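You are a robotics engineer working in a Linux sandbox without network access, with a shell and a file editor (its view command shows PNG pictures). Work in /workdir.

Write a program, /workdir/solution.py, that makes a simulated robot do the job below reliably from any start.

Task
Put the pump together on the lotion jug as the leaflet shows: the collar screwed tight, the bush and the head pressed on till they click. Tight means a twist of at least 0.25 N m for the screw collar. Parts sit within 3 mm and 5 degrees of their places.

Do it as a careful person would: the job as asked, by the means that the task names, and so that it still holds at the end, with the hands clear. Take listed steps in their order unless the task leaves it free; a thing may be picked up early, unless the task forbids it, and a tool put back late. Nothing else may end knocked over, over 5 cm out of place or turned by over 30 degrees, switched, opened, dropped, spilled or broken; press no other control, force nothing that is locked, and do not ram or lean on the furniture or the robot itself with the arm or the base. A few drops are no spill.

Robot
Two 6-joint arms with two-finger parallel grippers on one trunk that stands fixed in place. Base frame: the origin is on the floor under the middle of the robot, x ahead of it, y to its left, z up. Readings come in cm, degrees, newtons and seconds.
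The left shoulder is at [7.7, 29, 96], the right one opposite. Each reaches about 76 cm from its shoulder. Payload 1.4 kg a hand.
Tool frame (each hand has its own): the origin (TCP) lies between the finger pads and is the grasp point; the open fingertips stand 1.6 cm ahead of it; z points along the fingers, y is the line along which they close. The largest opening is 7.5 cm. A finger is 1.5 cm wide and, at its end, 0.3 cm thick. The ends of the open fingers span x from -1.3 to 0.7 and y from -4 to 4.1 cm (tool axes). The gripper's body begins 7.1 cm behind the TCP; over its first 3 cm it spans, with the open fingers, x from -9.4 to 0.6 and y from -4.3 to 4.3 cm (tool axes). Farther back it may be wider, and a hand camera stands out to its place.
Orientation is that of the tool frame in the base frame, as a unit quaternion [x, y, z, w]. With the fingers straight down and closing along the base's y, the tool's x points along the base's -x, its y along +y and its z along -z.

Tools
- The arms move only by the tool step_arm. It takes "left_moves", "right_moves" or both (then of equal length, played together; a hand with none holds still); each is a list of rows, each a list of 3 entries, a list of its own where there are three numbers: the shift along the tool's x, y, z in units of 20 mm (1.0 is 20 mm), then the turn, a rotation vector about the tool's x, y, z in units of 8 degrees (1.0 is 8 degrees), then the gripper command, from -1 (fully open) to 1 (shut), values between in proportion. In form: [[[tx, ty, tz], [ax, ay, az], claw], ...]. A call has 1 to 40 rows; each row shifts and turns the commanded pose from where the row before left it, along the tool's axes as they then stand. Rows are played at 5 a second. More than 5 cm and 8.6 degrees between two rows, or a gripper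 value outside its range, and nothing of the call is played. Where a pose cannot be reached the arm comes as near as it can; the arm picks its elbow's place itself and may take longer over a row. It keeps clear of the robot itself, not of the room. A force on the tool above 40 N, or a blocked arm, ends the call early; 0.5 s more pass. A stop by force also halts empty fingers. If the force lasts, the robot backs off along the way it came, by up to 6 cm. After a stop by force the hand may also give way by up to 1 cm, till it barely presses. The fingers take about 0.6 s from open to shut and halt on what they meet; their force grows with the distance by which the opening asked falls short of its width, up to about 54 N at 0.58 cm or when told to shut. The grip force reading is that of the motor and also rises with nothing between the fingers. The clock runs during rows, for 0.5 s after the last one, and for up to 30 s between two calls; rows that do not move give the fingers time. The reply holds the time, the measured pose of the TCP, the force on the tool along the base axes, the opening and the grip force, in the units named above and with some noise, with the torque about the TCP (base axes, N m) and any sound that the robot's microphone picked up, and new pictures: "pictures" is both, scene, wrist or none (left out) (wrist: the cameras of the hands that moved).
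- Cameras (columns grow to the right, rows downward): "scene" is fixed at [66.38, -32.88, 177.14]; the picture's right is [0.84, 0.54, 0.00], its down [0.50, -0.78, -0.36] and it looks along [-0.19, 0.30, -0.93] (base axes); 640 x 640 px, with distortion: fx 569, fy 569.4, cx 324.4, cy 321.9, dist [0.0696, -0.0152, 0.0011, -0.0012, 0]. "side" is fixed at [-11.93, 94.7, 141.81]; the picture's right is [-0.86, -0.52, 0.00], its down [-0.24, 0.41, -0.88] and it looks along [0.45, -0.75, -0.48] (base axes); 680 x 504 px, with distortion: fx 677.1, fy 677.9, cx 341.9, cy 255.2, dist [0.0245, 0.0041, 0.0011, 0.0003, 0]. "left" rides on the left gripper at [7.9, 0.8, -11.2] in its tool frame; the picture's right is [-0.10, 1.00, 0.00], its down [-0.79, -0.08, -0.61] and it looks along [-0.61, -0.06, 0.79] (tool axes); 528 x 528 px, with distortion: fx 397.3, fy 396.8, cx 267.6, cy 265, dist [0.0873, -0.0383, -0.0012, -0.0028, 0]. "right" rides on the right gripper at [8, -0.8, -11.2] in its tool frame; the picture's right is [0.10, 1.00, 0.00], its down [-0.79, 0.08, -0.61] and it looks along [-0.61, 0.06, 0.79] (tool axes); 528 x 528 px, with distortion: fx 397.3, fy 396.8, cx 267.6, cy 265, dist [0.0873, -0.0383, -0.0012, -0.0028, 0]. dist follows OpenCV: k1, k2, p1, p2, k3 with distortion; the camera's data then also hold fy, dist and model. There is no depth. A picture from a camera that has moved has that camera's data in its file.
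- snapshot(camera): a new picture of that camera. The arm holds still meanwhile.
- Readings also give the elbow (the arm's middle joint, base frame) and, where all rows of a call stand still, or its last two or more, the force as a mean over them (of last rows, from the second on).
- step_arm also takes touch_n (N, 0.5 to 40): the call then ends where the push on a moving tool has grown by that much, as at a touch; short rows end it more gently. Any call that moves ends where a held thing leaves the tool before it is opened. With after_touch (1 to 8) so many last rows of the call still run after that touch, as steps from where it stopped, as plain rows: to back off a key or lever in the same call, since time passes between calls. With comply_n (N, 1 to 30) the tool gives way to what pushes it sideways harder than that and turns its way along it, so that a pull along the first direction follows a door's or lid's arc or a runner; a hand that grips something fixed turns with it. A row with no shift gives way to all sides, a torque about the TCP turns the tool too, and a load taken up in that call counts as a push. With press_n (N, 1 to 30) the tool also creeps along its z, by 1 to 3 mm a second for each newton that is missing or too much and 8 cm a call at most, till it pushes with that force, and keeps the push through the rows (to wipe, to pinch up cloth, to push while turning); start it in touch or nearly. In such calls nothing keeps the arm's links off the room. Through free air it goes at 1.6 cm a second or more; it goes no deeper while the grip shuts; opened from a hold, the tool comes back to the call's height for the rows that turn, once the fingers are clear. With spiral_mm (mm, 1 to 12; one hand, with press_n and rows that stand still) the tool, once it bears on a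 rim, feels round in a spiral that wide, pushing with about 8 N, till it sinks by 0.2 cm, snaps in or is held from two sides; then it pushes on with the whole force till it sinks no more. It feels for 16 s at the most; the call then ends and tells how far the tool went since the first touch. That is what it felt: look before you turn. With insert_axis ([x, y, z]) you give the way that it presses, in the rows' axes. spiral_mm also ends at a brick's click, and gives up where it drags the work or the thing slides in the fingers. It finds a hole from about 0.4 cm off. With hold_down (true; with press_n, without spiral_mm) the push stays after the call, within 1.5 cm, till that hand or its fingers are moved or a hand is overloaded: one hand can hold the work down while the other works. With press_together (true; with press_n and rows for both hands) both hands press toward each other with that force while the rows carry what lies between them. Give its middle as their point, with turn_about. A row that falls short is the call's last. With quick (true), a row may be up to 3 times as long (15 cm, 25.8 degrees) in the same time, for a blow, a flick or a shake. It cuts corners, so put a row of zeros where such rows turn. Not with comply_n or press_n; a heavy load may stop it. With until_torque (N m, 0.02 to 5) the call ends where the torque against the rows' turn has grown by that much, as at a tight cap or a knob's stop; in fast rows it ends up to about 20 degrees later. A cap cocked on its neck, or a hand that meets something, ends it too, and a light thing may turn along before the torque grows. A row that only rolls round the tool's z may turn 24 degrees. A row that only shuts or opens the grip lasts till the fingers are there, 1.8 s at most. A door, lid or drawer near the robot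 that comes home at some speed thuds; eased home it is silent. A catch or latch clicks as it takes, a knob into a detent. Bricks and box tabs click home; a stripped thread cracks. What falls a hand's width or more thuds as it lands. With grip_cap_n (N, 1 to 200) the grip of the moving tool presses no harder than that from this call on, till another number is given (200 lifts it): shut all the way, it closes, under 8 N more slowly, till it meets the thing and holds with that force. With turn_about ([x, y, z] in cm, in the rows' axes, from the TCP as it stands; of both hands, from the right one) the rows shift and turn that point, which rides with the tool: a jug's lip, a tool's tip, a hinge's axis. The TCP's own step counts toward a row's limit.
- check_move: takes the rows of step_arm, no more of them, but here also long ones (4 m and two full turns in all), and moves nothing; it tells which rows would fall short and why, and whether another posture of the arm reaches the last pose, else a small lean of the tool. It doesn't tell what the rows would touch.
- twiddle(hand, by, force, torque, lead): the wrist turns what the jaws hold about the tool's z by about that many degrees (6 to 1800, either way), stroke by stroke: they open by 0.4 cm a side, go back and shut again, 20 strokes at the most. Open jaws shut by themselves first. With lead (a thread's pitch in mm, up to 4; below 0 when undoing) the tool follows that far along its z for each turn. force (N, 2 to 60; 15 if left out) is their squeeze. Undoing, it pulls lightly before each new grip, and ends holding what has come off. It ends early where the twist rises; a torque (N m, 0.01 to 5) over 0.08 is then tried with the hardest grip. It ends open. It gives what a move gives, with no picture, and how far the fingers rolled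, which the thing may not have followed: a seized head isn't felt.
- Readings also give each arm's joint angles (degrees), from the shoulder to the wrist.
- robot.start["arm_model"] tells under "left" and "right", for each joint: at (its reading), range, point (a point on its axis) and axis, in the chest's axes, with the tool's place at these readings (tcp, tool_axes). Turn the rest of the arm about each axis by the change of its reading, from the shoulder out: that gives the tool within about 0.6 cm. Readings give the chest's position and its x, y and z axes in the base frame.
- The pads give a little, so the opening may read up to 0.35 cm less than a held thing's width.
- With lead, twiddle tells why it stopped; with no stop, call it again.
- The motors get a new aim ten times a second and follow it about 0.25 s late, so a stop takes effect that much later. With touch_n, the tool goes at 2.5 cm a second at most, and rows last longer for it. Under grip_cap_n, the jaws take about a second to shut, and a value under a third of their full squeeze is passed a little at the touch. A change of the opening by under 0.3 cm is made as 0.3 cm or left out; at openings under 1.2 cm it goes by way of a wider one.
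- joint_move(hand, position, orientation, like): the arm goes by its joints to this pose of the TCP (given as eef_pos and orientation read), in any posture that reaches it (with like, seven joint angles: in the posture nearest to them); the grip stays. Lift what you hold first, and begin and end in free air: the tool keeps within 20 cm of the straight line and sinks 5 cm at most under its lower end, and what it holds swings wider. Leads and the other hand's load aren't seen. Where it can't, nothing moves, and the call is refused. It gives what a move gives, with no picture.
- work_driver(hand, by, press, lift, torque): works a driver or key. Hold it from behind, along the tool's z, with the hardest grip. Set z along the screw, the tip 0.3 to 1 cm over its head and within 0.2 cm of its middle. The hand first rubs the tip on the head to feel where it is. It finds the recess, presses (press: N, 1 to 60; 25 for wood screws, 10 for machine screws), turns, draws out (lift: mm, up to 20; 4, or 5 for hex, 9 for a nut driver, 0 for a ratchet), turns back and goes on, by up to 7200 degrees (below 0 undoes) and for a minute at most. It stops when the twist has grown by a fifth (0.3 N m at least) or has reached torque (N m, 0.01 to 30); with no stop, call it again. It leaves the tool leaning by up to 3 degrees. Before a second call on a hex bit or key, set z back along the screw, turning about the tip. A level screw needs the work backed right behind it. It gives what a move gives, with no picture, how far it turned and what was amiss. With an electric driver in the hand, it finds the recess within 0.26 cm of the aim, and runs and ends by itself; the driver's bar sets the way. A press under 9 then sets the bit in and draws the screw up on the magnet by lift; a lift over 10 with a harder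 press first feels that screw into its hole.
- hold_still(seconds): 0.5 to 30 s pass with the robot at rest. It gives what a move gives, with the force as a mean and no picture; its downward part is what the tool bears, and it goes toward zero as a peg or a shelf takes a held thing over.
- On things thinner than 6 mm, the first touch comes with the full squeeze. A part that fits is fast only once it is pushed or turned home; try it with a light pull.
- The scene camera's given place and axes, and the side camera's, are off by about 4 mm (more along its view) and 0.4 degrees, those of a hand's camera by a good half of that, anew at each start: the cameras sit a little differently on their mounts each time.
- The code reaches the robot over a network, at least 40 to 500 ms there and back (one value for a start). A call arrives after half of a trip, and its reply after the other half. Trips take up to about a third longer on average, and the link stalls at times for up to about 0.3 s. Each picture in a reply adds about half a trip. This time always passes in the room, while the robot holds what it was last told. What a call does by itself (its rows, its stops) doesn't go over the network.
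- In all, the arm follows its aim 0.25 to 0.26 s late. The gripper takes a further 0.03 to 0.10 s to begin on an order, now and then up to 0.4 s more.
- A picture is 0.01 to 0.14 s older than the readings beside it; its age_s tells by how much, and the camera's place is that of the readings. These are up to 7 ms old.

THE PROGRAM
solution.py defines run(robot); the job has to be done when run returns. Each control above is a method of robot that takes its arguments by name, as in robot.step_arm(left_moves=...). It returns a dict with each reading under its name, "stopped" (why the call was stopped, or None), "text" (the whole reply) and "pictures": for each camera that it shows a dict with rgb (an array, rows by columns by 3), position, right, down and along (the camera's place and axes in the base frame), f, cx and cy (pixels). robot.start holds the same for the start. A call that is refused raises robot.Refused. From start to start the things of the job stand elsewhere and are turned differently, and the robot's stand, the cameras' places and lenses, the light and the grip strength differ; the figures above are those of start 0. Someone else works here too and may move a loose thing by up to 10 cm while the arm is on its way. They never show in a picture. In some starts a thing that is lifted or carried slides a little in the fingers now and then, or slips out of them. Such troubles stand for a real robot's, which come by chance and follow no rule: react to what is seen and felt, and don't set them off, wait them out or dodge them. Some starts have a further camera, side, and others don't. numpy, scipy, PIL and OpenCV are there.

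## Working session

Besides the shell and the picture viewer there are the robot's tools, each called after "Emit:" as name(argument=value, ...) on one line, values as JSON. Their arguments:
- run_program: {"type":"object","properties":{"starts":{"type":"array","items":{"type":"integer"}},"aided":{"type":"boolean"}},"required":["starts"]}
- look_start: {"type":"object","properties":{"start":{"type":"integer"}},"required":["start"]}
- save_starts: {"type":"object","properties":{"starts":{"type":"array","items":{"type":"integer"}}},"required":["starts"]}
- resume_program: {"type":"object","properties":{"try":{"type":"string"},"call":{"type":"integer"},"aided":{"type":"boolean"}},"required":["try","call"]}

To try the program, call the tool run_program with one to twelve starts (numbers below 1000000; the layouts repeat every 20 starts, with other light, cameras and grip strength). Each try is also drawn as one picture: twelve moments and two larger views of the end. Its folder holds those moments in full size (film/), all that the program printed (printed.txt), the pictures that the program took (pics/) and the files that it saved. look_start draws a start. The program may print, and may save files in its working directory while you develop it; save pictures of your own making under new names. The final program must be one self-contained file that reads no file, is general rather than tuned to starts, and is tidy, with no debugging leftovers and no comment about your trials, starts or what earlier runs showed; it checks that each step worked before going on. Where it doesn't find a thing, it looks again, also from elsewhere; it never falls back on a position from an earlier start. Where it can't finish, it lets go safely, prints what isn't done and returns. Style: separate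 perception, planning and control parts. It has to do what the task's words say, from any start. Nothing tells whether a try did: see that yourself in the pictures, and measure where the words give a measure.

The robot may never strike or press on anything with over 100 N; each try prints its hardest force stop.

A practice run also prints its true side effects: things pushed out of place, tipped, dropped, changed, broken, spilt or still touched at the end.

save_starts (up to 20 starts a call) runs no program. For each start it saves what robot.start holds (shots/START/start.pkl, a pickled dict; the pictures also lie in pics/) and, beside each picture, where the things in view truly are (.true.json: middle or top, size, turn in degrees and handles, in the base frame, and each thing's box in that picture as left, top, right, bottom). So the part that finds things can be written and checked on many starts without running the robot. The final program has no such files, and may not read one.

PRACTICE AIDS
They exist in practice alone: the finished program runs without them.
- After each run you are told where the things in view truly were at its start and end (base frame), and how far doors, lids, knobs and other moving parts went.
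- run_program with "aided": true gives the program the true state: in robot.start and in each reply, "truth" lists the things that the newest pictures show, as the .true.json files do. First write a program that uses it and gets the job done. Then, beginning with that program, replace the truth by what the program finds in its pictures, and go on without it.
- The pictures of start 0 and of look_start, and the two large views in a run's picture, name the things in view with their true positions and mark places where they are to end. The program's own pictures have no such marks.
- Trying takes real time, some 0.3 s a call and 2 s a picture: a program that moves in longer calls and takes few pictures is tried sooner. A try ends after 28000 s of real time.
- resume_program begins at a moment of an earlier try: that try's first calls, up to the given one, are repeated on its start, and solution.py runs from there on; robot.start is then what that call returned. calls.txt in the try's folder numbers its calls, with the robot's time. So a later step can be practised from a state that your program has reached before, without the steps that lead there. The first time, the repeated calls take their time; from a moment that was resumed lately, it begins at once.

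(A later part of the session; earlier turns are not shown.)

Emit:
run_program(starts=[335,336,337,338,339,340,341,342,348,351,353,354])

```text
start 335: the program ran to its end; ended at 1052 s after 503 calls; force stops 0; side effects: none; picture: runs/045_start335/film.png
truly, at the start (base frame, cm): neck gasket middle [41.7, 18.0, 75.7], turned -94.0 degrees; pump barrel middle [62.6, 29.4, 76.4], turned 122.0 degrees; steel ball middle [59.9, 20.0, 75.5], turned -21.0 degrees; pump spring middle [46.2, 7.2, 76.2], turned -152.0 degrees; pump piston middle [43.3, 28.1, 78.3], turned -73.0 degrees; blue ball middle [51.9, -40.3, 75.4], turned 175.0 degrees; lock clip middle [54.8, -44.7, 75.8], turned 4.0 degrees; guide bush middle [44.0, -23.2, 75.7], turned -1.0 degrees; screw collar middle [56.0, -25.4, 75.9], turned -94.0 degrees; pump head middle [61.5, -45.3, 76.2], turned 18.0 degrees; parts board middle [49.1, 24.6, 76.1], turned -94.0 degrees; parts board middle [53.5, -33.9, 75.0], turned -94.0 degrees
truly, at the end (base frame, cm): neck gasket middle [47.5, -8.0, 86.7], turned -138.0 degrees; pump barrel middle [47.5, -8.0, 82.1], turned 22.0 degrees; pump spring middle [47.5, -7.9, 83.4], turned -170.0 degrees; pump piston middle [47.5, -8.0, 89.1], turned -93.0 degrees; blue ball middle [47.6, -8.0, 91.8], turned -143.0 degrees; lock clip middle [48.3, -8.0, 90.2], turned -93.0 degrees; guide bush middle [47.5, -8.0, 88.3], turned 18.0 degrees; screw collar middle [47.5, -8.0, 86.3], turned 97.0 degrees; pump head middle [45.7, -7.9, 92.6], turned -92.0 degrees; parts board middle [53.5, -33.9, 75.0], turned -94.0 degrees; parts board middle [49.1, 24.6, 76.1], turned -94.0 degrees

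start 336: the program ran to its end; ended at 1103 s after 505 calls; force stops 0; side effects: none; picture: runs/045_start336/film.png
truly, at the start (base frame, cm): neck gasket middle [35.4, 17.3, 75.7], turned -94.0 degrees; pump barrel middle [53.9, 15.9, 76.4], turned 122.0 degrees; steel ball middle [48.4, 33.9, 75.5], turned 108.0 degrees; pump spring middle [35.8, 31.6, 77.0], turned -80.0 degrees; pump piston middle [61.4, 34.0, 75.1], turned 85.0 degrees; blue ball middle [32.4, -38.4, 75.4], turned -112.0 degrees; lock clip middle [35.9, -27.5, 75.8], turned -15.0 degrees; guide bush middle [45.2, -20.7, 75.7], turned 122.0 degrees; screw collar middle [29.4, -31.3, 75.9], turned -173.0 degrees; pump head middle [58.3, -33.7, 75.4], turned -177.0 degrees; lotion jug middle [42.5, -3.0, 80.9], turned -90.0 degrees; jug holder middle [42.5, -3.0, 75.5], turned -90.0 degrees; parts board middle [42.5, -32.0, 75.0], turned -90.0 degrees; parts board middle [42.8, 23.8, 76.1], turned -94.0 degrees
truly, at the end (base frame, cm): neck gasket middle [42.6, -3.0, 86.7], turned -31.0 degrees; pump barrel middle [42.5, -2.9, 82.1], turned -73.0 degrees; steel ball middle [42.5, -2.9, 81.2], turned 39.0 degrees; pump spring middle [42.5, -2.8, 83.4], turned -119.0 degrees; pump piston middle [42.6, -2.9, 89.1], turned 106.0 degrees; blue ball middle [42.5, -2.9, 91.8], turned -38.0 degrees; lock clip middle [43.3, -2.9, 90.2], turned -93.0 degrees; guide bush middle [42.5, -2.9, 88.3], turned 151.0 degrees; screw collar middle [42.5, -3.0, 86.3], turned -54.0 degrees; pump head middle [40.7, -2.8, 92.8], turned -93.0 degrees; parts board middle [42.5, -32.0, 75.0], turned -90.0 degrees; parts board middle [42.8, 23.8, 76.1], turned -94.0 degrees
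barrel: the barrel does not lie as it seemed to

start 337: the program ran to its end; ended at 984 s after 473 calls; force stops 0; side effects: none; picture: runs/045_start337/film.png
truly, at the start (base frame, cm): neck gasket middle [33.1, 25.3, 75.7], turned -100.0 degrees; pump barrel middle [40.0, 33.8, 76.5], turned -18.0 degrees; steel ball middle [53.0, 17.4, 74.7], turned -32.0 degrees; pump spring middle [30.5, 34.4, 77.0], turned -170.0 degrees; pump piston middle [30.1, 39.7, 78.3], turned 9.0 degrees; blue ball middle [32.6, -35.0, 75.4], turned -111.0 degrees; lock clip middle [33.4, -30.9, 75.8], turned 114.0 degrees; guide bush middle [35.0, -12.0, 75.5], turned 31.0 degrees; screw collar middle [49.5, -19.8, 75.9], turned 18.0 degrees; pump head middle [53.7, -31.2, 76.2], turned -109.0 degrees; lotion jug middle [42.5, 2.0, 80.9], turned -90.0 degrees; jug holder middle [42.5, 2.0, 75.5], turned -90.0 degrees; parts board middle [41.2, 31.0, 76.1], turned -100.0 degrees; parts board middle [41.7, -25.9, 75.0], turned -84.0 degrees
truly, at the end (base frame, cm): neck gasket middle [42.5, 2.1, 86.7], turned 147.0 degrees; pump barrel middle [42.5, 2.1, 82.1], turned -5.0 degrees; steel ball middle [42.5, 2.1, 81.2], turned -69.0 degrees; pump spring middle [42.5, 2.2, 83.4], turned 73.0 degrees; pump piston middle [42.6, 2.1, 89.1], turned -103.0 degrees; blue ball middle [42.6, 2.1, 91.8], turned -57.0 degrees; lock clip middle [43.3, 2.0, 90.2], turned -94.0 degrees; guide bush middle [42.5, 2.1, 88.3], turned 40.0 degrees; screw collar middle [42.5, 2.0, 86.3], turned -157.0 degrees; pump head middle [40.7, 2.2, 92.6], turned -93.0 degrees; parts board middle [41.2, 31.0, 76.1], turned -100.0 degrees; parts board middle [41.7, -25.9,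 75.0], turned -84.0 degrees

start 338: the program ran to its end; ended at 1300 s after 534 calls; force stops 0; side effects: none; picture: runs/045_start338/film.png
truly, at the start (base frame, cm): neck gasket middle [45.4, 5.2, 75.7], turned -93.0 degrees; pump barrel middle [50.9, 29.3, 75.8], turned -53.0 degrees; steel ball middle [62.4, 20.6, 75.5], turned 137.0 degrees; pump spring middle [54.1, 12.7, 77.0], turned 165.0 degrees; pump piston middle [42.4, 19.1, 78.3], turned -91.0 degrees; blue ball middle [52.1, -39.2, 75.4], turned -5.0 degrees; lock clip middle [64.4, -49.0, 75.6], turned 111.0 degrees; guide bush middle [41.9, -31.3, 75.7], turned 89.0 degrees; screw collar middle [49.6, -30.8, 75.9], turned 12.0 degrees; pump head middle [46.6, -42.3, 76.2], turned 153.0 degrees; parts board middle [50.3, -40.8, 75.0], turned -85.0 degrees
truly, at the end (base frame, cm): neck gasket middle [52.5, -12.9, 86.7], turned -162.0 degrees; pump barrel middle [52.5, -12.9, 82.1], turned 129.0 degrees; pump spring middle [52.4, -12.9, 83.4], turned 134.0 degrees; pump piston middle [52.5, -12.9, 89.1], turned -127.0 degrees; blue ball middle [52.6, -12.9, 91.8], turned -34.0 degrees; lock clip middle [53.3, -12.9, 90.2], turned -94.0 degrees; guide bush middle [52.5, -12.9, 88.3], turned 118.0 degrees; screw collar middle [52.5, -13.0, 86.3], turned -158.0 degrees; pump head middle [50.7, -12.8, 92.6], turned -92.0 degrees; parts board middle [50.3, -40.8, 75.0], turned -85.0 degrees
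barrel: the barrel met something on its way down
clip: the clip does not lie as it seemed to

start 339: the program ran to its end; ended at 1008 s after 505 calls; force stops 0; side effects: none; picture: runs/045_start339/film.png
truly, at the start (base frame, cm): neck gasket middle [44.4, 7.6, 75.7], turned -99.0 degrees; pump barrel middle [60.7, 5.0, 76.5], turned -43.0 degrees; steel ball middle [65.7, 24.8, 74.7], turned 11.0 degrees; pump spring middle [49.3, 12.7, 77.0], turned -65.0 degrees; pump piston middle [44.3, 19.8, 78.3], turned 106.0 degrees; blue ball middle [41.7, -49.2, 75.4], turned 26.0 degrees; lock clip middle [49.3, -46.1, 75.8], turned -100.0 degrees; guide bush middle [63.5, -28.7, 75.7], turned -14.0 degrees; screw collar middle [45.7, -31.4, 75.9], turned 84.0 degrees; pump head middle [60.1, -50.7, 76.2], turned -127.0 degrees; parts board middle [51.8, -41.0, 75.0], turned -89.0 degrees
truly, at the end (base frame, cm): neck gasket middle [52.5, -12.9, 86.7], turned -163.0 degrees; pump barrel middle [52.6, -13.0, 82.1], turned 3.0 degrees; steel ball middle [52.6, -13.0, 81.2], turned -179.0 degrees; pump spring middle [52.5, -13.0, 83.4], turned -87.0 degrees; pump piston middle [52.6, -12.9, 89.1], turned 62.0 degrees; blue ball middle [52.5, -12.9, 91.8], turned 89.0 degrees; lock clip middle [53.4, -13.0, 90.2], turned -95.0 degrees; guide bush middle [52.6, -13.0, 88.3], turned 7.0 degrees; screw collar middle [52.5, -13.0, 86.3], turned -86.0 degrees; pump head middle [50.7, -12.8, 92.6], turned -94.0 degrees; parts board middle [51.8, -41.0, 75.0], turned -89.0 degrees; lotion jug middle [52.5, -13.0, 80.9], turned -93.0 degrees
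steel ball: the fingers did not shut on the steel ball
steel ball: the steel ball is not where it was
spring: the spring does not lie as it seemed to

start 340: the program ran to its end; ended at 1102 s after 501 calls; force stops 0; side effects: none; picture: runs/045_start340/film.png
truly, at the start (base frame, cm): neck gasket middle [40.5, 14.1, 75.7], turned -87.0 degrees; pump barrel middle [53.3, 12.4, 76.5], turned 94.0 degrees; steel ball middle [49.6, 34.1, 75.5], turned -85.0 degrees; pump spring middle [34.6, 32.7, 77.0], turned -92.0 degrees; pump piston middle [44.9, 29.1, 78.3], turned 63.0 degrees; blue ball middle [36.7, -37.3, 75.4], turned -35.0 degrees; lock clip middle [62.8, -36.5, 75.0], turned 19.0 degrees; guide bush middle [47.0, -24.0, 75.7], turned 98.0 degrees; screw collar middle [53.6, -18.5, 75.9], turned 55.0 degrees; pump head middle [43.3, -40.0, 76.2], turned -123.0 degrees; parts board middle [45.4, -29.6, 75.0], turned -83.0 degrees; parts board middle [47.0, 21.5, 76.1], turned -87.0 degrees
truly, at the end (base frame, cm): neck gasket middle [47.5, -2.9, 86.7], turned -42.0 degrees; pump barrel middle [47.5, -3.0, 82.1], turned 17.0 degrees; steel ball middle [47.5, -3.0, 81.2], turned -177.0 degrees; pump spring middle [47.4, -2.9, 83.4], turned 152.0 degrees; pump piston middle [47.5, -2.9, 89.1], turned 17.0 degrees; blue ball middle [47.5, -2.9, 91.8], turned 47.0 degrees; lock clip middle [48.3, -3.0, 90.2], turned -96.0 degrees; guide bush middle [47.5, -3.0, 88.3], turned 112.0 degrees; screw collar middle [47.5, -3.0, 86.3], turned -114.0 degrees; pump head middle [45.7, -2.8, 92.6], turned -93.0 degrees; parts board middle [45.4, -29.6, 75.0], turned -83.0 degrees; parts board middle [47.0, 21.5, 76.1], turned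 -87.0 degrees
barrel: stopped in row 7 (left hand): the held thing left the tool; the commanded pose is now the measured one

start 341: the program ran to its end; ended at 1215 s after 483 calls; force stops 0; side effects: none; picture: runs/045_start341/film.png
truly, at the start (base frame, cm): neck gasket middle [45.5, 12.4, 75.7], turned -81.0 degrees; pump barrel middle [38.0, 27.2, 76.5], turned 72.0 degrees; steel ball middle [51.3, 31.7, 75.5], turned -58.0 degrees; pump spring middle [58.5, 29.9, 77.0], turned 47.0 degrees; pump piston middle [51.4, 8.1, 78.3], turned 15.0 degrees; blue ball middle [56.3, -46.8, 75.4], turned -99.0 degrees; lock clip middle [55.4, -37.9, 75.8], turned 166.0 degrees; guide bush middle [56.7, -30.4, 75.7], turned 63.0 degrees; screw collar middle [62.0, -24.9, 75.8], turned -103.0 degrees; pump head middle [45.5, -39.9, 76.2], turned 84.0 degrees; lotion jug middle [52.5, -8.0, 80.9], turned -90.0 degrees; parts board middle [51.3, 20.4, 76.1], turned -81.0 degrees; jug holder middle [52.5, -8.0, 75.5], turned -90.0 degrees; parts board middle [57.1, -37.4, 75.0], turned -104.0 degrees
truly, at the end (base frame, cm): neck gasket middle [52.5, -8.0, 86.7], turned -44.0 degrees; pump barrel middle [52.6, -8.0, 82.1], turned 45.0 degrees; steel ball middle [52.6, -8.0, 81.2], turned 75.0 degrees; pump spring middle [52.6, -8.0, 83.4], turned 3.0 degrees; pump piston middle [52.6, -8.0, 89.1], turned -2.0 degrees; blue ball middle [52.7, -8.0, 91.8], turned -59.0 degrees; lock clip middle [53.4, -8.0, 90.2], turned -93.0 degrees; guide bush middle [52.6, -8.0, 88.3], turned 89.0 degrees; screw collar middle [52.5, -8.0, 86.3], turned 57.0 degrees; pump head middle [50.8, -7.9, 92.6], turned -93.0 degrees; parts board middle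 [57.1, -37.4, 75.0], turned -104.0 degrees; parts board middle [51.3, 20.4, 76.1], turned -81.0 degrees

start 342: the program ran to its end; ended at 1022 s after 476 calls; force stops 0; side effects: none; picture: runs/045_start342/film.png
truly, at the start (base frame, cm): neck gasket middle [28.4, 20.2, 75.7], turned -94.0 degrees; pump barrel middle [49.9, 37.2, 76.4], turned 31.0 degrees; steel ball middle [31.0, 30.6, 75.5], turned -147.0 degrees; pump spring middle [48.3, 28.8, 77.0], turned 16.0 degrees; pump piston middle [37.7, 27.1, 78.3], turned -4.0 degrees; blue ball middle [32.9, -26.8, 75.4], turned 0.0 degrees; lock clip middle [35.5, -32.3, 75.8], turned 159.0 degrees; guide bush middle [36.9, -11.2, 75.6], turned 178.0 degrees; screw collar middle [29.3, -18.8, 75.9], turned 73.0 degrees; pump head middle [44.2, -31.2, 76.2], turned 54.0 degrees; lotion jug middle [37.5, 2.0, 80.9], turned -90.0 degrees; jug holder middle [37.5, 2.0, 75.5], turned -90.0 degrees; parts board middle [35.9, 26.6, 76.1], turned -94.0 degrees; parts board middle [37.4, -26.0, 75.0], turned -97.0 degrees
truly, at the end (base frame, cm): neck gasket middle [37.5, 2.0, 86.7], turned -31.0 degrees; pump barrel middle [37.6, 2.0, 82.1], turned -5.0 degrees; steel ball middle [37.6, 2.0, 81.2], turned -161.0 degrees; pump spring middle [37.5, 2.0, 83.4], turned 19.0 degrees; pump piston middle [37.6, 2.0, 89.1], turned 35.0 degrees; blue ball middle [37.6, 2.0, 91.8], turned 48.0 degrees; lock clip middle [38.3, 1.9, 90.2], turned -94.0 degrees; guide bush middle [37.6, 2.0, 88.3], turned 159.0 degrees; screw collar middle [37.5, 2.0, 86.3], turned -49.0 degrees; pump head middle [35.7, 2.1, 92.6], turned -93.0 degrees; parts board middle [35.9, 26.6, 76.1], turned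 -94.0 degrees; parts board middle [37.4, -26.0, 75.0], turned -97.0 degrees
spring: the spring does not lie as it seemed to
piston: stopped in row 13 (left hand): the held thing left the tool; the commanded pose is now the measured one

start 348: the program ran to its end; ended at 1045 s after 515 calls; force stops 0; side effects: none; picture: runs/045_start348/film.png
truly, at the start (base frame, cm): neck gasket middle [44.9, 20.8, 75.7], turned -86.0 degrees; pump barrel middle [76.9, 30.4, 75.7], turned 159.0 degrees; steel ball middle [62.5, 22.9, 75.5], turned -8.0 degrees; pump spring middle [49.6, 28.0, 77.0], turned -166.0 degrees; pump piston middle [40.5, 35.2, 78.3], turned 40.0 degrees; blue ball middle [41.4, -39.3, 75.4], turned -84.0 degrees; lock clip middle [50.3, -30.3, 75.8], turned -150.0 degrees; guide bush middle [40.0, -34.5, 75.7], turned -76.0 degrees; screw collar middle [40.6, -26.2, 75.8], turned -41.0 degrees; pump head middle [68.5, -35.4, 75.3], turned 114.0 degrees; parts board middle [52.2, -35.6, 75.0], turned -104.0 degrees; parts board middle [51.4, 28.2, 76.1], turned -86.0 degrees
truly, at the end (base frame, cm): neck gasket middle [52.5, -3.0, 86.7], turned -36.0 degrees; pump barrel middle [52.5, -3.0, 82.1], turned 82.0 degrees; steel ball middle [52.5, -3.0, 81.2], turned -44.0 degrees; pump spring middle [52.5, -2.9, 83.4], turned 166.0 degrees; pump piston middle [52.6, -3.0, 89.1], turned 34.0 degrees; blue ball middle [52.6, -3.0, 91.8], turned -42.0 degrees; lock clip middle [53.3, -3.0, 90.2], turned -94.0 degrees; guide bush middle [52.5, -3.0, 88.3], turned -71.0 degrees; screw collar middle [52.5, -3.0, 86.3], turned -148.0 degrees; pump head middle [50.7, -2.9, 92.6], turned -92.0 degrees; parts board middle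 [52.2, -35.6, 75.0], turned -104.0 degrees; parts board middle [51.4, 28.2, 76.1], turned -86.0 degrees

start 351: the program ran to its end; ended at 1533 s after 718 calls; force stops 0; side effects: none; picture: runs/045_start351/film.png
truly, at the start (base frame, cm): neck gasket middle [47.3, 19.1, 75.7], turned -85.0 degrees; pump barrel middle [64.9, 14.9, 76.4], turned -143.0 degrees; steel ball middle [53.7, 12.7, 74.7], turned 162.0 degrees; pump spring middle [37.5, 32.3, 75.2], turned -74.0 degrees; pump piston middle [43.7, 32.2, 78.3], turned 109.0 degrees; blue ball middle [62.8, -39.5, 75.4], turned 171.0 degrees; lock clip middle [66.5, -34.4, 75.3], turned -7.0 degrees; guide bush middle [41.8, -17.9, 75.3], turned -86.0 degrees; screw collar middle [38.5, -39.6, 75.7], turned -4.0 degrees; pump head middle [53.1, -37.2, 76.2], turned 19.0 degrees; lotion jug middle [52.5, -3.0, 80.9], turned -90.0 degrees; jug holder middle [52.5, -3.0, 75.5], turned -90.0 degrees; parts board middle [52.5, -32.0, 75.0], turned -90.0 degrees; parts board middle [53.7, 26.6, 76.1], turned -85.0 degrees
truly, at the end (base frame, cm): pump barrel middle [52.5, -3.0, 82.1], turned -5.0 degrees; pump piston middle [52.4, -2.9, 89.1], turned 98.0 degrees; blue ball middle [52.5, -3.0, 91.8], turned -135.0 degrees; lock clip middle [53.2, -2.8, 90.2], turned -76.0 degrees; guide bush middle [52.5, -3.0, 88.3], turned -141.0 degrees; screw collar middle [52.5, -3.0, 86.3], turned 157.0 degrees; pump head middle [53.1, -37.2, 76.2], turned 19.0 degrees; parts board middle [52.5, -32.0, 75.0], turned -90.0 degrees; parts board middle [53.7, 26.6, 76.1], turned -85.0 degrees
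clip: the fingers did not shut on the clip
clip: the clip does not lie as it seemed to
clip: the arm has fallen short of a pose
clip: the clip is not in the fingers as it was
clip: the clip is not in the fingers as it was
clip: the clip is not where it was

start 353: the program ran to its end; ended at 1012 s after 454 calls; force stops 0; side effects: none; picture: runs/045_start353/film.png
truly, at the start (base frame, cm): neck gasket middle [38.0, 32.1, 75.7], turned -108.0 degrees; pump barrel middle [51.3, 23.6, 76.5], turned 126.0 degrees; steel ball middle [46.8, 40.8, 75.5], turned -27.0 degrees; pump spring middle [53.1, 42.4, 77.0], turned -161.0 degrees; pump piston middle [44.4, 28.2, 78.3], turned -38.0 degrees; blue ball middle [53.7, -22.7, 75.4], turned 148.0 degrees; lock clip middle [35.7, -25.9, 75.8], turned -159.0 degrees; guide bush middle [45.3, -12.9, 75.7], turned -34.0 degrees; screw collar middle [54.6, -9.9, 75.8], turned 113.0 degrees; pump head middle [44.5, -20.6, 76.2], turned 59.0 degrees; lotion jug middle [42.5, 7.0, 80.9], turned -90.0 degrees; jug holder middle [42.5, 7.0, 75.5], turned -90.0 degrees; parts board middle [46.8, 36.5, 76.1], turned -108.0 degrees; parts board middle [47.4, -21.8, 75.0], turned -105.0 degrees
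truly, at the end (base frame, cm): neck gasket middle [42.5, 7.0, 86.7], turned 129.0 degrees; pump barrel middle [42.5, 7.0, 82.1], turned 18.0 degrees; steel ball middle [42.5, 7.0, 81.2], turned -78.0 degrees; pump spring middle [42.4, 6.9, 83.4], turned 156.0 degrees; pump piston middle [42.5, 7.0, 89.1], turned -72.0 degrees; blue ball middle [42.6, 7.1, 91.8], turned -173.0 degrees; lock clip middle [43.3, 6.9, 90.2], turned -94.0 degrees; guide bush middle [42.5, 7.0, 88.3], turned -19.0 degrees; screw collar middle [42.5, 7.0, 86.3], turned -80.0 degrees; pump head middle [40.7, 7.1, 92.6], turned -93.0 degrees; parts board middle [46.8, 36.5, 76.1], turned -108.0 degrees; parts board middle [47.4, -21.8, 75.0], turned -105.0 degrees

start 354: the program ran to its end; ended at 1243 s after 591 calls; force stops 0; side effects: none; picture: runs/045_start354/film.png
truly, at the start (base frame, cm): neck gasket middle [37.3, 23.1, 75.7], turned -89.0 degrees; pump barrel middle [54.9, 31.6, 76.4], turned 128.0 degrees; steel ball middle [51.9, 19.0, 75.5], turned 115.0 degrees; pump spring middle [33.7, 34.5, 77.0], turned 42.0 degrees; pump piston middle [29.1, 13.0, 77.5], turned -168.0 degrees; blue ball middle [37.9, -27.5, 75.4], turned 165.0 degrees; lock clip middle [25.7, -31.2, 75.0], turned -77.0 degrees; guide bush middle [32.7, -21.3, 75.7], turned 140.0 degrees; screw collar middle [51.8, -26.3, 75.9], turned 121.0 degrees; pump head middle [51.6, -35.5, 76.2], turned 35.0 degrees; lotion jug middle [42.5, -3.0, 80.9], turned -90.0 degrees; jug holder middle [42.5, -3.0, 75.5], turned -90.0 degrees; parts board middle [41.4, -30.8, 75.0], turned -99.0 degrees; parts board middle [44.2, 30.2, 76.1], turned -89.0 degrees
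truly, at the end (base frame, cm): neck gasket middle [42.5, -3.0, 86.7], turned -50.0 degrees; pump barrel middle [42.5, -3.0, 82.1], turned -6.0 degrees; pump spring middle [42.5, -2.9, 83.4], turned -70.0 degrees; pump piston middle [42.5, -2.9, 89.1], turned 148.0 degrees; blue ball middle [42.5, -3.0, 91.8], turned -161.0 degrees; lock clip middle [43.3, -3.1, 90.2], turned -97.0 degrees; guide bush middle [42.5, -3.0, 88.3], turned 178.0 degrees; screw collar middle [42.5, -3.0, 86.3], turned -38.0 degrees; pump head middle [40.6, -2.8, 92.6], turned -93.0 degrees; parts board middle [41.4, -30.8, 75.0], turned -99.0 degrees; parts board middle [44.2, 30.2, 76.1], turned -89.0 degrees
head: the head met something on its way down
head: the head met something on its way down
```

```bash
cd /workdir; f(){ grep -v "  look" runs/045_start$1/log.txt | sed -n "/CHECKPOINT $2/,\$p" | grep -v CHECKPOINT | cut -c1-150; echo; }; f 351 "blue ball"; f 336 clip; f 354 clip
```

```text
[426] clip OnTable r 7.8 15/40>-44/41 h0.0 w3.5
[435] grasp error [-0.04  0.13  0.07 -0.06 -0.02  0.27]
[436] opening 0.00 3.54
[436] SETBACK clip the fingers did not shut on the clip
[440] clip OnTable r 8.7 15/40>-42/41 h0.0 w3.6
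[443]   found clip [ 69.41 -36.19  75.28] tilt 90 support 0.76
[443] SETBACK clip the clip does not lie as it seemed to
[445] clip OnTable r 28.8 -65/52>-61/52 h0.3 w2.6
[453] grasp error [-0.28 -0.2  -0.25 -0.08  0.94 -0.09]
[454] opening 2.48 2.56
[456] clip OnTable r 19.0 ->-60/53 h0.0 w2.6
[464] clip OnTable l 15.8 -62/53>-61/52 h0.3 w2.6
[474] grasp error [-0.15 -0.02 -0.   -0.13  0.3  -0.09]
[475] opening 2.48 2.56
[477] clip OnTable l 11.5 ->-60/52 h0.6 w2.6
[485] clip OnJug l 5.0 -60/19>-48/80 h0.1 w2.6
[493] grasp error [ 0.03 -0.15  0.08 -0.2   0.07 -0.01]
[494] opening 2.50 2.56
[496] clip OnJug l 1.7 ->-49/80 h0.1 w2.6
[504] miss [-0.03  0.17  0.  ] turn 0.34 height 0.40
[508] miss [0.14 0.01 0.  ] turn 0.68 height -0.00
[512] miss [0.08 0.08 0.  ] turn 0.30 height 0.09
[513] down 0 [-0.18 -0.09  0.  ] 1.79 probe 1.80 lean 0.34
[515] down at 2.08 for 0.15
[516] SETBACK clip the arm has fallen short of a pose
[519] clip OnJug l 3.0 ->-49/86 h0.1 w3.7
[523] SETBACK clip the clip is not in the fingers as it was
[525] clip OnJug l 3.9 ->-49/86 h0.1 w3.7
[528] SETBACK clip the clip is not in the fingers as it was
[530] clip OnTable l 14.5 ->-81/15 h0.3 w3.7
[539] clip OnJug l 5.7 -81/34>-48/60 h0.1 w2.6
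[542] SETBACK clip the clip is not where it was
[715] GIVE UP the clip is nowhere to be seen
[718] END ['clip', 'head'] real 1258 cpu 171 sim 1533.00

[471] head OnJug r 0.5 -42/20>42/20 h0.0 w3.8
[479] grasp error [-0.15  0.01  0.02 -0.06  0.41  0.07]
[480] opening 3.69 3.76
[482] head OnJug r 0.0 ->41/20 h0.0 w3.8
[490] miss [ 0.   -0.09  0.  ] turn 0.09 height -0.11
[491] down 0 [-0.09  0.04  0.  ] 0.93 probe 0.45 lean 0.09
[492] down at 0.92 for 0.45
[496] SOUND snap
[501]   on jug head True ['0.80/263', '0.80/282']
[505] END DONE real 1049 cpu 115 sim 1102.90

[447] head OnJug r 3.8 -85/20>148/20 h0.0 w3.8
[455] grasp error [ 0.08 -0.12  0.01  0.22 -0.27  0.02]
[456] opening 3.67 3.76
[458] head OnJug r 2.9 ->151/20 h0.0 w3.8
[467] miss [0.06 0.04 0.  ] turn 0.34 height 0.06
[468] STOPPED stopped in row 8 (right hand): the force on the tool changed by as much as was asked; the commanded pose now lies on the row's line, as 
[468] down 0 [-0.16  0.08  0.  ] 1.44 probe 0.45 lean 0.35
[473] STOPPED stopped in row 7 (right hand): the force on the tool changed by as much as was asked; the commanded pose now lies on the row's line, as 
[473] down 1 [-0.05  0.26  0.  ] 1.47 probe 0.45 lean 0.28
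[478] STOPPED stopped in row 8 (right hand): the force on the tool changed by as much as was asked; the commanded pose now lies on the row's line, as 
[478] down 2 [-0.23  0.05  0.  ] 1.40 probe 0.45 lean 0.22
[483] STOPPED stopped in row 8 (right hand): the force on the tool changed by as much as was asked; the commanded pose now lies on the row's line, as 
[483] down 3 [-0.27  0.12  0.  ] 1.41 probe 0.45 lean 0.26
[488] STOPPED stopped in row 9 (right hand): the force on the tool changed by as much as was asked; the commanded pose now lies on the row's line, as 
[488] down 4 [-0.25  0.32  0.  ] 1.46 probe 0.45 lean 0.45
[493] STOPPED stopped in row 10 (right hand): the force on the tool changed by as much as was asked; the commanded pose now lies on the row's line, as
[493] down 5 [-0.2  -0.03  0.  ] 1.42 probe 0.45 lean 0.59
[498] STOPPED stopped in row 8 (right hand): the force on the tool changed by as much as was asked; the commanded pose now lies on the row's line, as 
[498] down 6 [-0.5  0.2  0. ] 1.57 probe 0.45 lean 0.90
[499] down at 1.55 for 0.45
[499] SETBACK head the head met something on its way down
[502] head OnJug r 3.8 ->152/20 h0.0 w3.8
[511] miss [0.12 0.07 0.  ] turn 0.63 height -0.16
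[515] miss [0.05 0.12 0.  ] turn 0.54 height -0.15
[519] miss [0.   0.06 0.  ] turn 0.50 height -0.06
[520] STOPPED stopped in row 7 (right hand): the force on the tool changed by as much as was asked; the commanded pose now lies on the row's line, as 
[520] down 0 [-0.34  0.14  0.  ] 1.40 probe 0.45 lean 1.01
[525] STOPPED stopped in row 8 (right hand): the force on the tool changed by as much as was asked; the commanded pose now lies on the row's line, as 
[525] down 1 [0.01 0.26 0.  ] 1.40 probe 0.45 lean 1.02
[530] STOPPED stopped in row 8 (right hand): the force on the tool changed by as much as was asked; the commanded pose now lies on the row's line, as 
[530] down 2 [-0.29  0.05  0.  ] 1.41 probe 0.45 lean 1.12
[535] STOPPED stopped in row 8 (right hand): the force on the tool changed by as much as was asked; the commanded pose now lies on the row's line, as 
[535] down 3 [-0.13  0.05  0.  ] 1.36 probe 0.45 lean 1.34
[540] STOPPED stopped in row 9 (right hand): the force on the tool changed by as much as was asked; the commanded pose now lies on the row's line, as 
[540] down 4 [-0.28  0.34  0.  ] 1.38 probe 0.45 lean 1.62
[545] STOPPED stopped in row 7 (right hand): the force on the tool changed by as much as was asked; the commanded pose now lies on the row's line, as 
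[545] down 5 [-0.16 -0.15  0.  ] 1.27 probe 0.45 lean 1.93
[550] STOPPED stopped in row 10 (right hand): the force on the tool changed by as much as was asked; the commanded pose now lies on the row's line, as
[550] down 6 [-0.27  0.45  0.  ] 1.38 probe 0.45 lean 2.17
[551] down at 1.41 for 0.45
[551] SETBACK head the head met something on its way down
[554] head OnJug r 4.7 ->152/20 h0.0 w3.8
[563] miss [0.23 0.09 0.  ] turn 0.47 height -0.08
[567] miss [0.14 0.02 0.  ] turn 0.54 height 0.09
[571] miss [-0.06  0.15  0.  ] turn 0.22 height -0.14
[575] miss [-0.05  0.05  0.  ] turn 0.32 height -0.11
[576] down 0 [-0.09 -0.11  0.  ] 1.08 probe 0.45 lean 2.33
[577] down at 1.05 for 0.45
[582] SOUND snap
[587]   on jug head True ['0.82/215', '0.88/240']
[591] END DONE real 1269 cpu 119 sim 1243.10
```

```bash
cd /workdir && ls && wc -l src/*
```

```text
build.py
dev
pics
replies.txt
runs
shots
solution.py
src
src_v0
src_v1
src_v2
src_v3
src_v4
src_v5
src_v6
src_v7
start0
tab.py
    18 src/_head.py
   334 src/a_geometry.py
   160 src/b_parts.py
    90 src/c_kinematics.py
   250 src/d_view.py
   166 src/e_belief.py
   303 src/f_scene.py
   177 src/g_finder.py
   561 src/m_planner.py
   193 src/p_control.py
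   143 src/s_looking.py
   417 src/t_task.py
  2812 total
```

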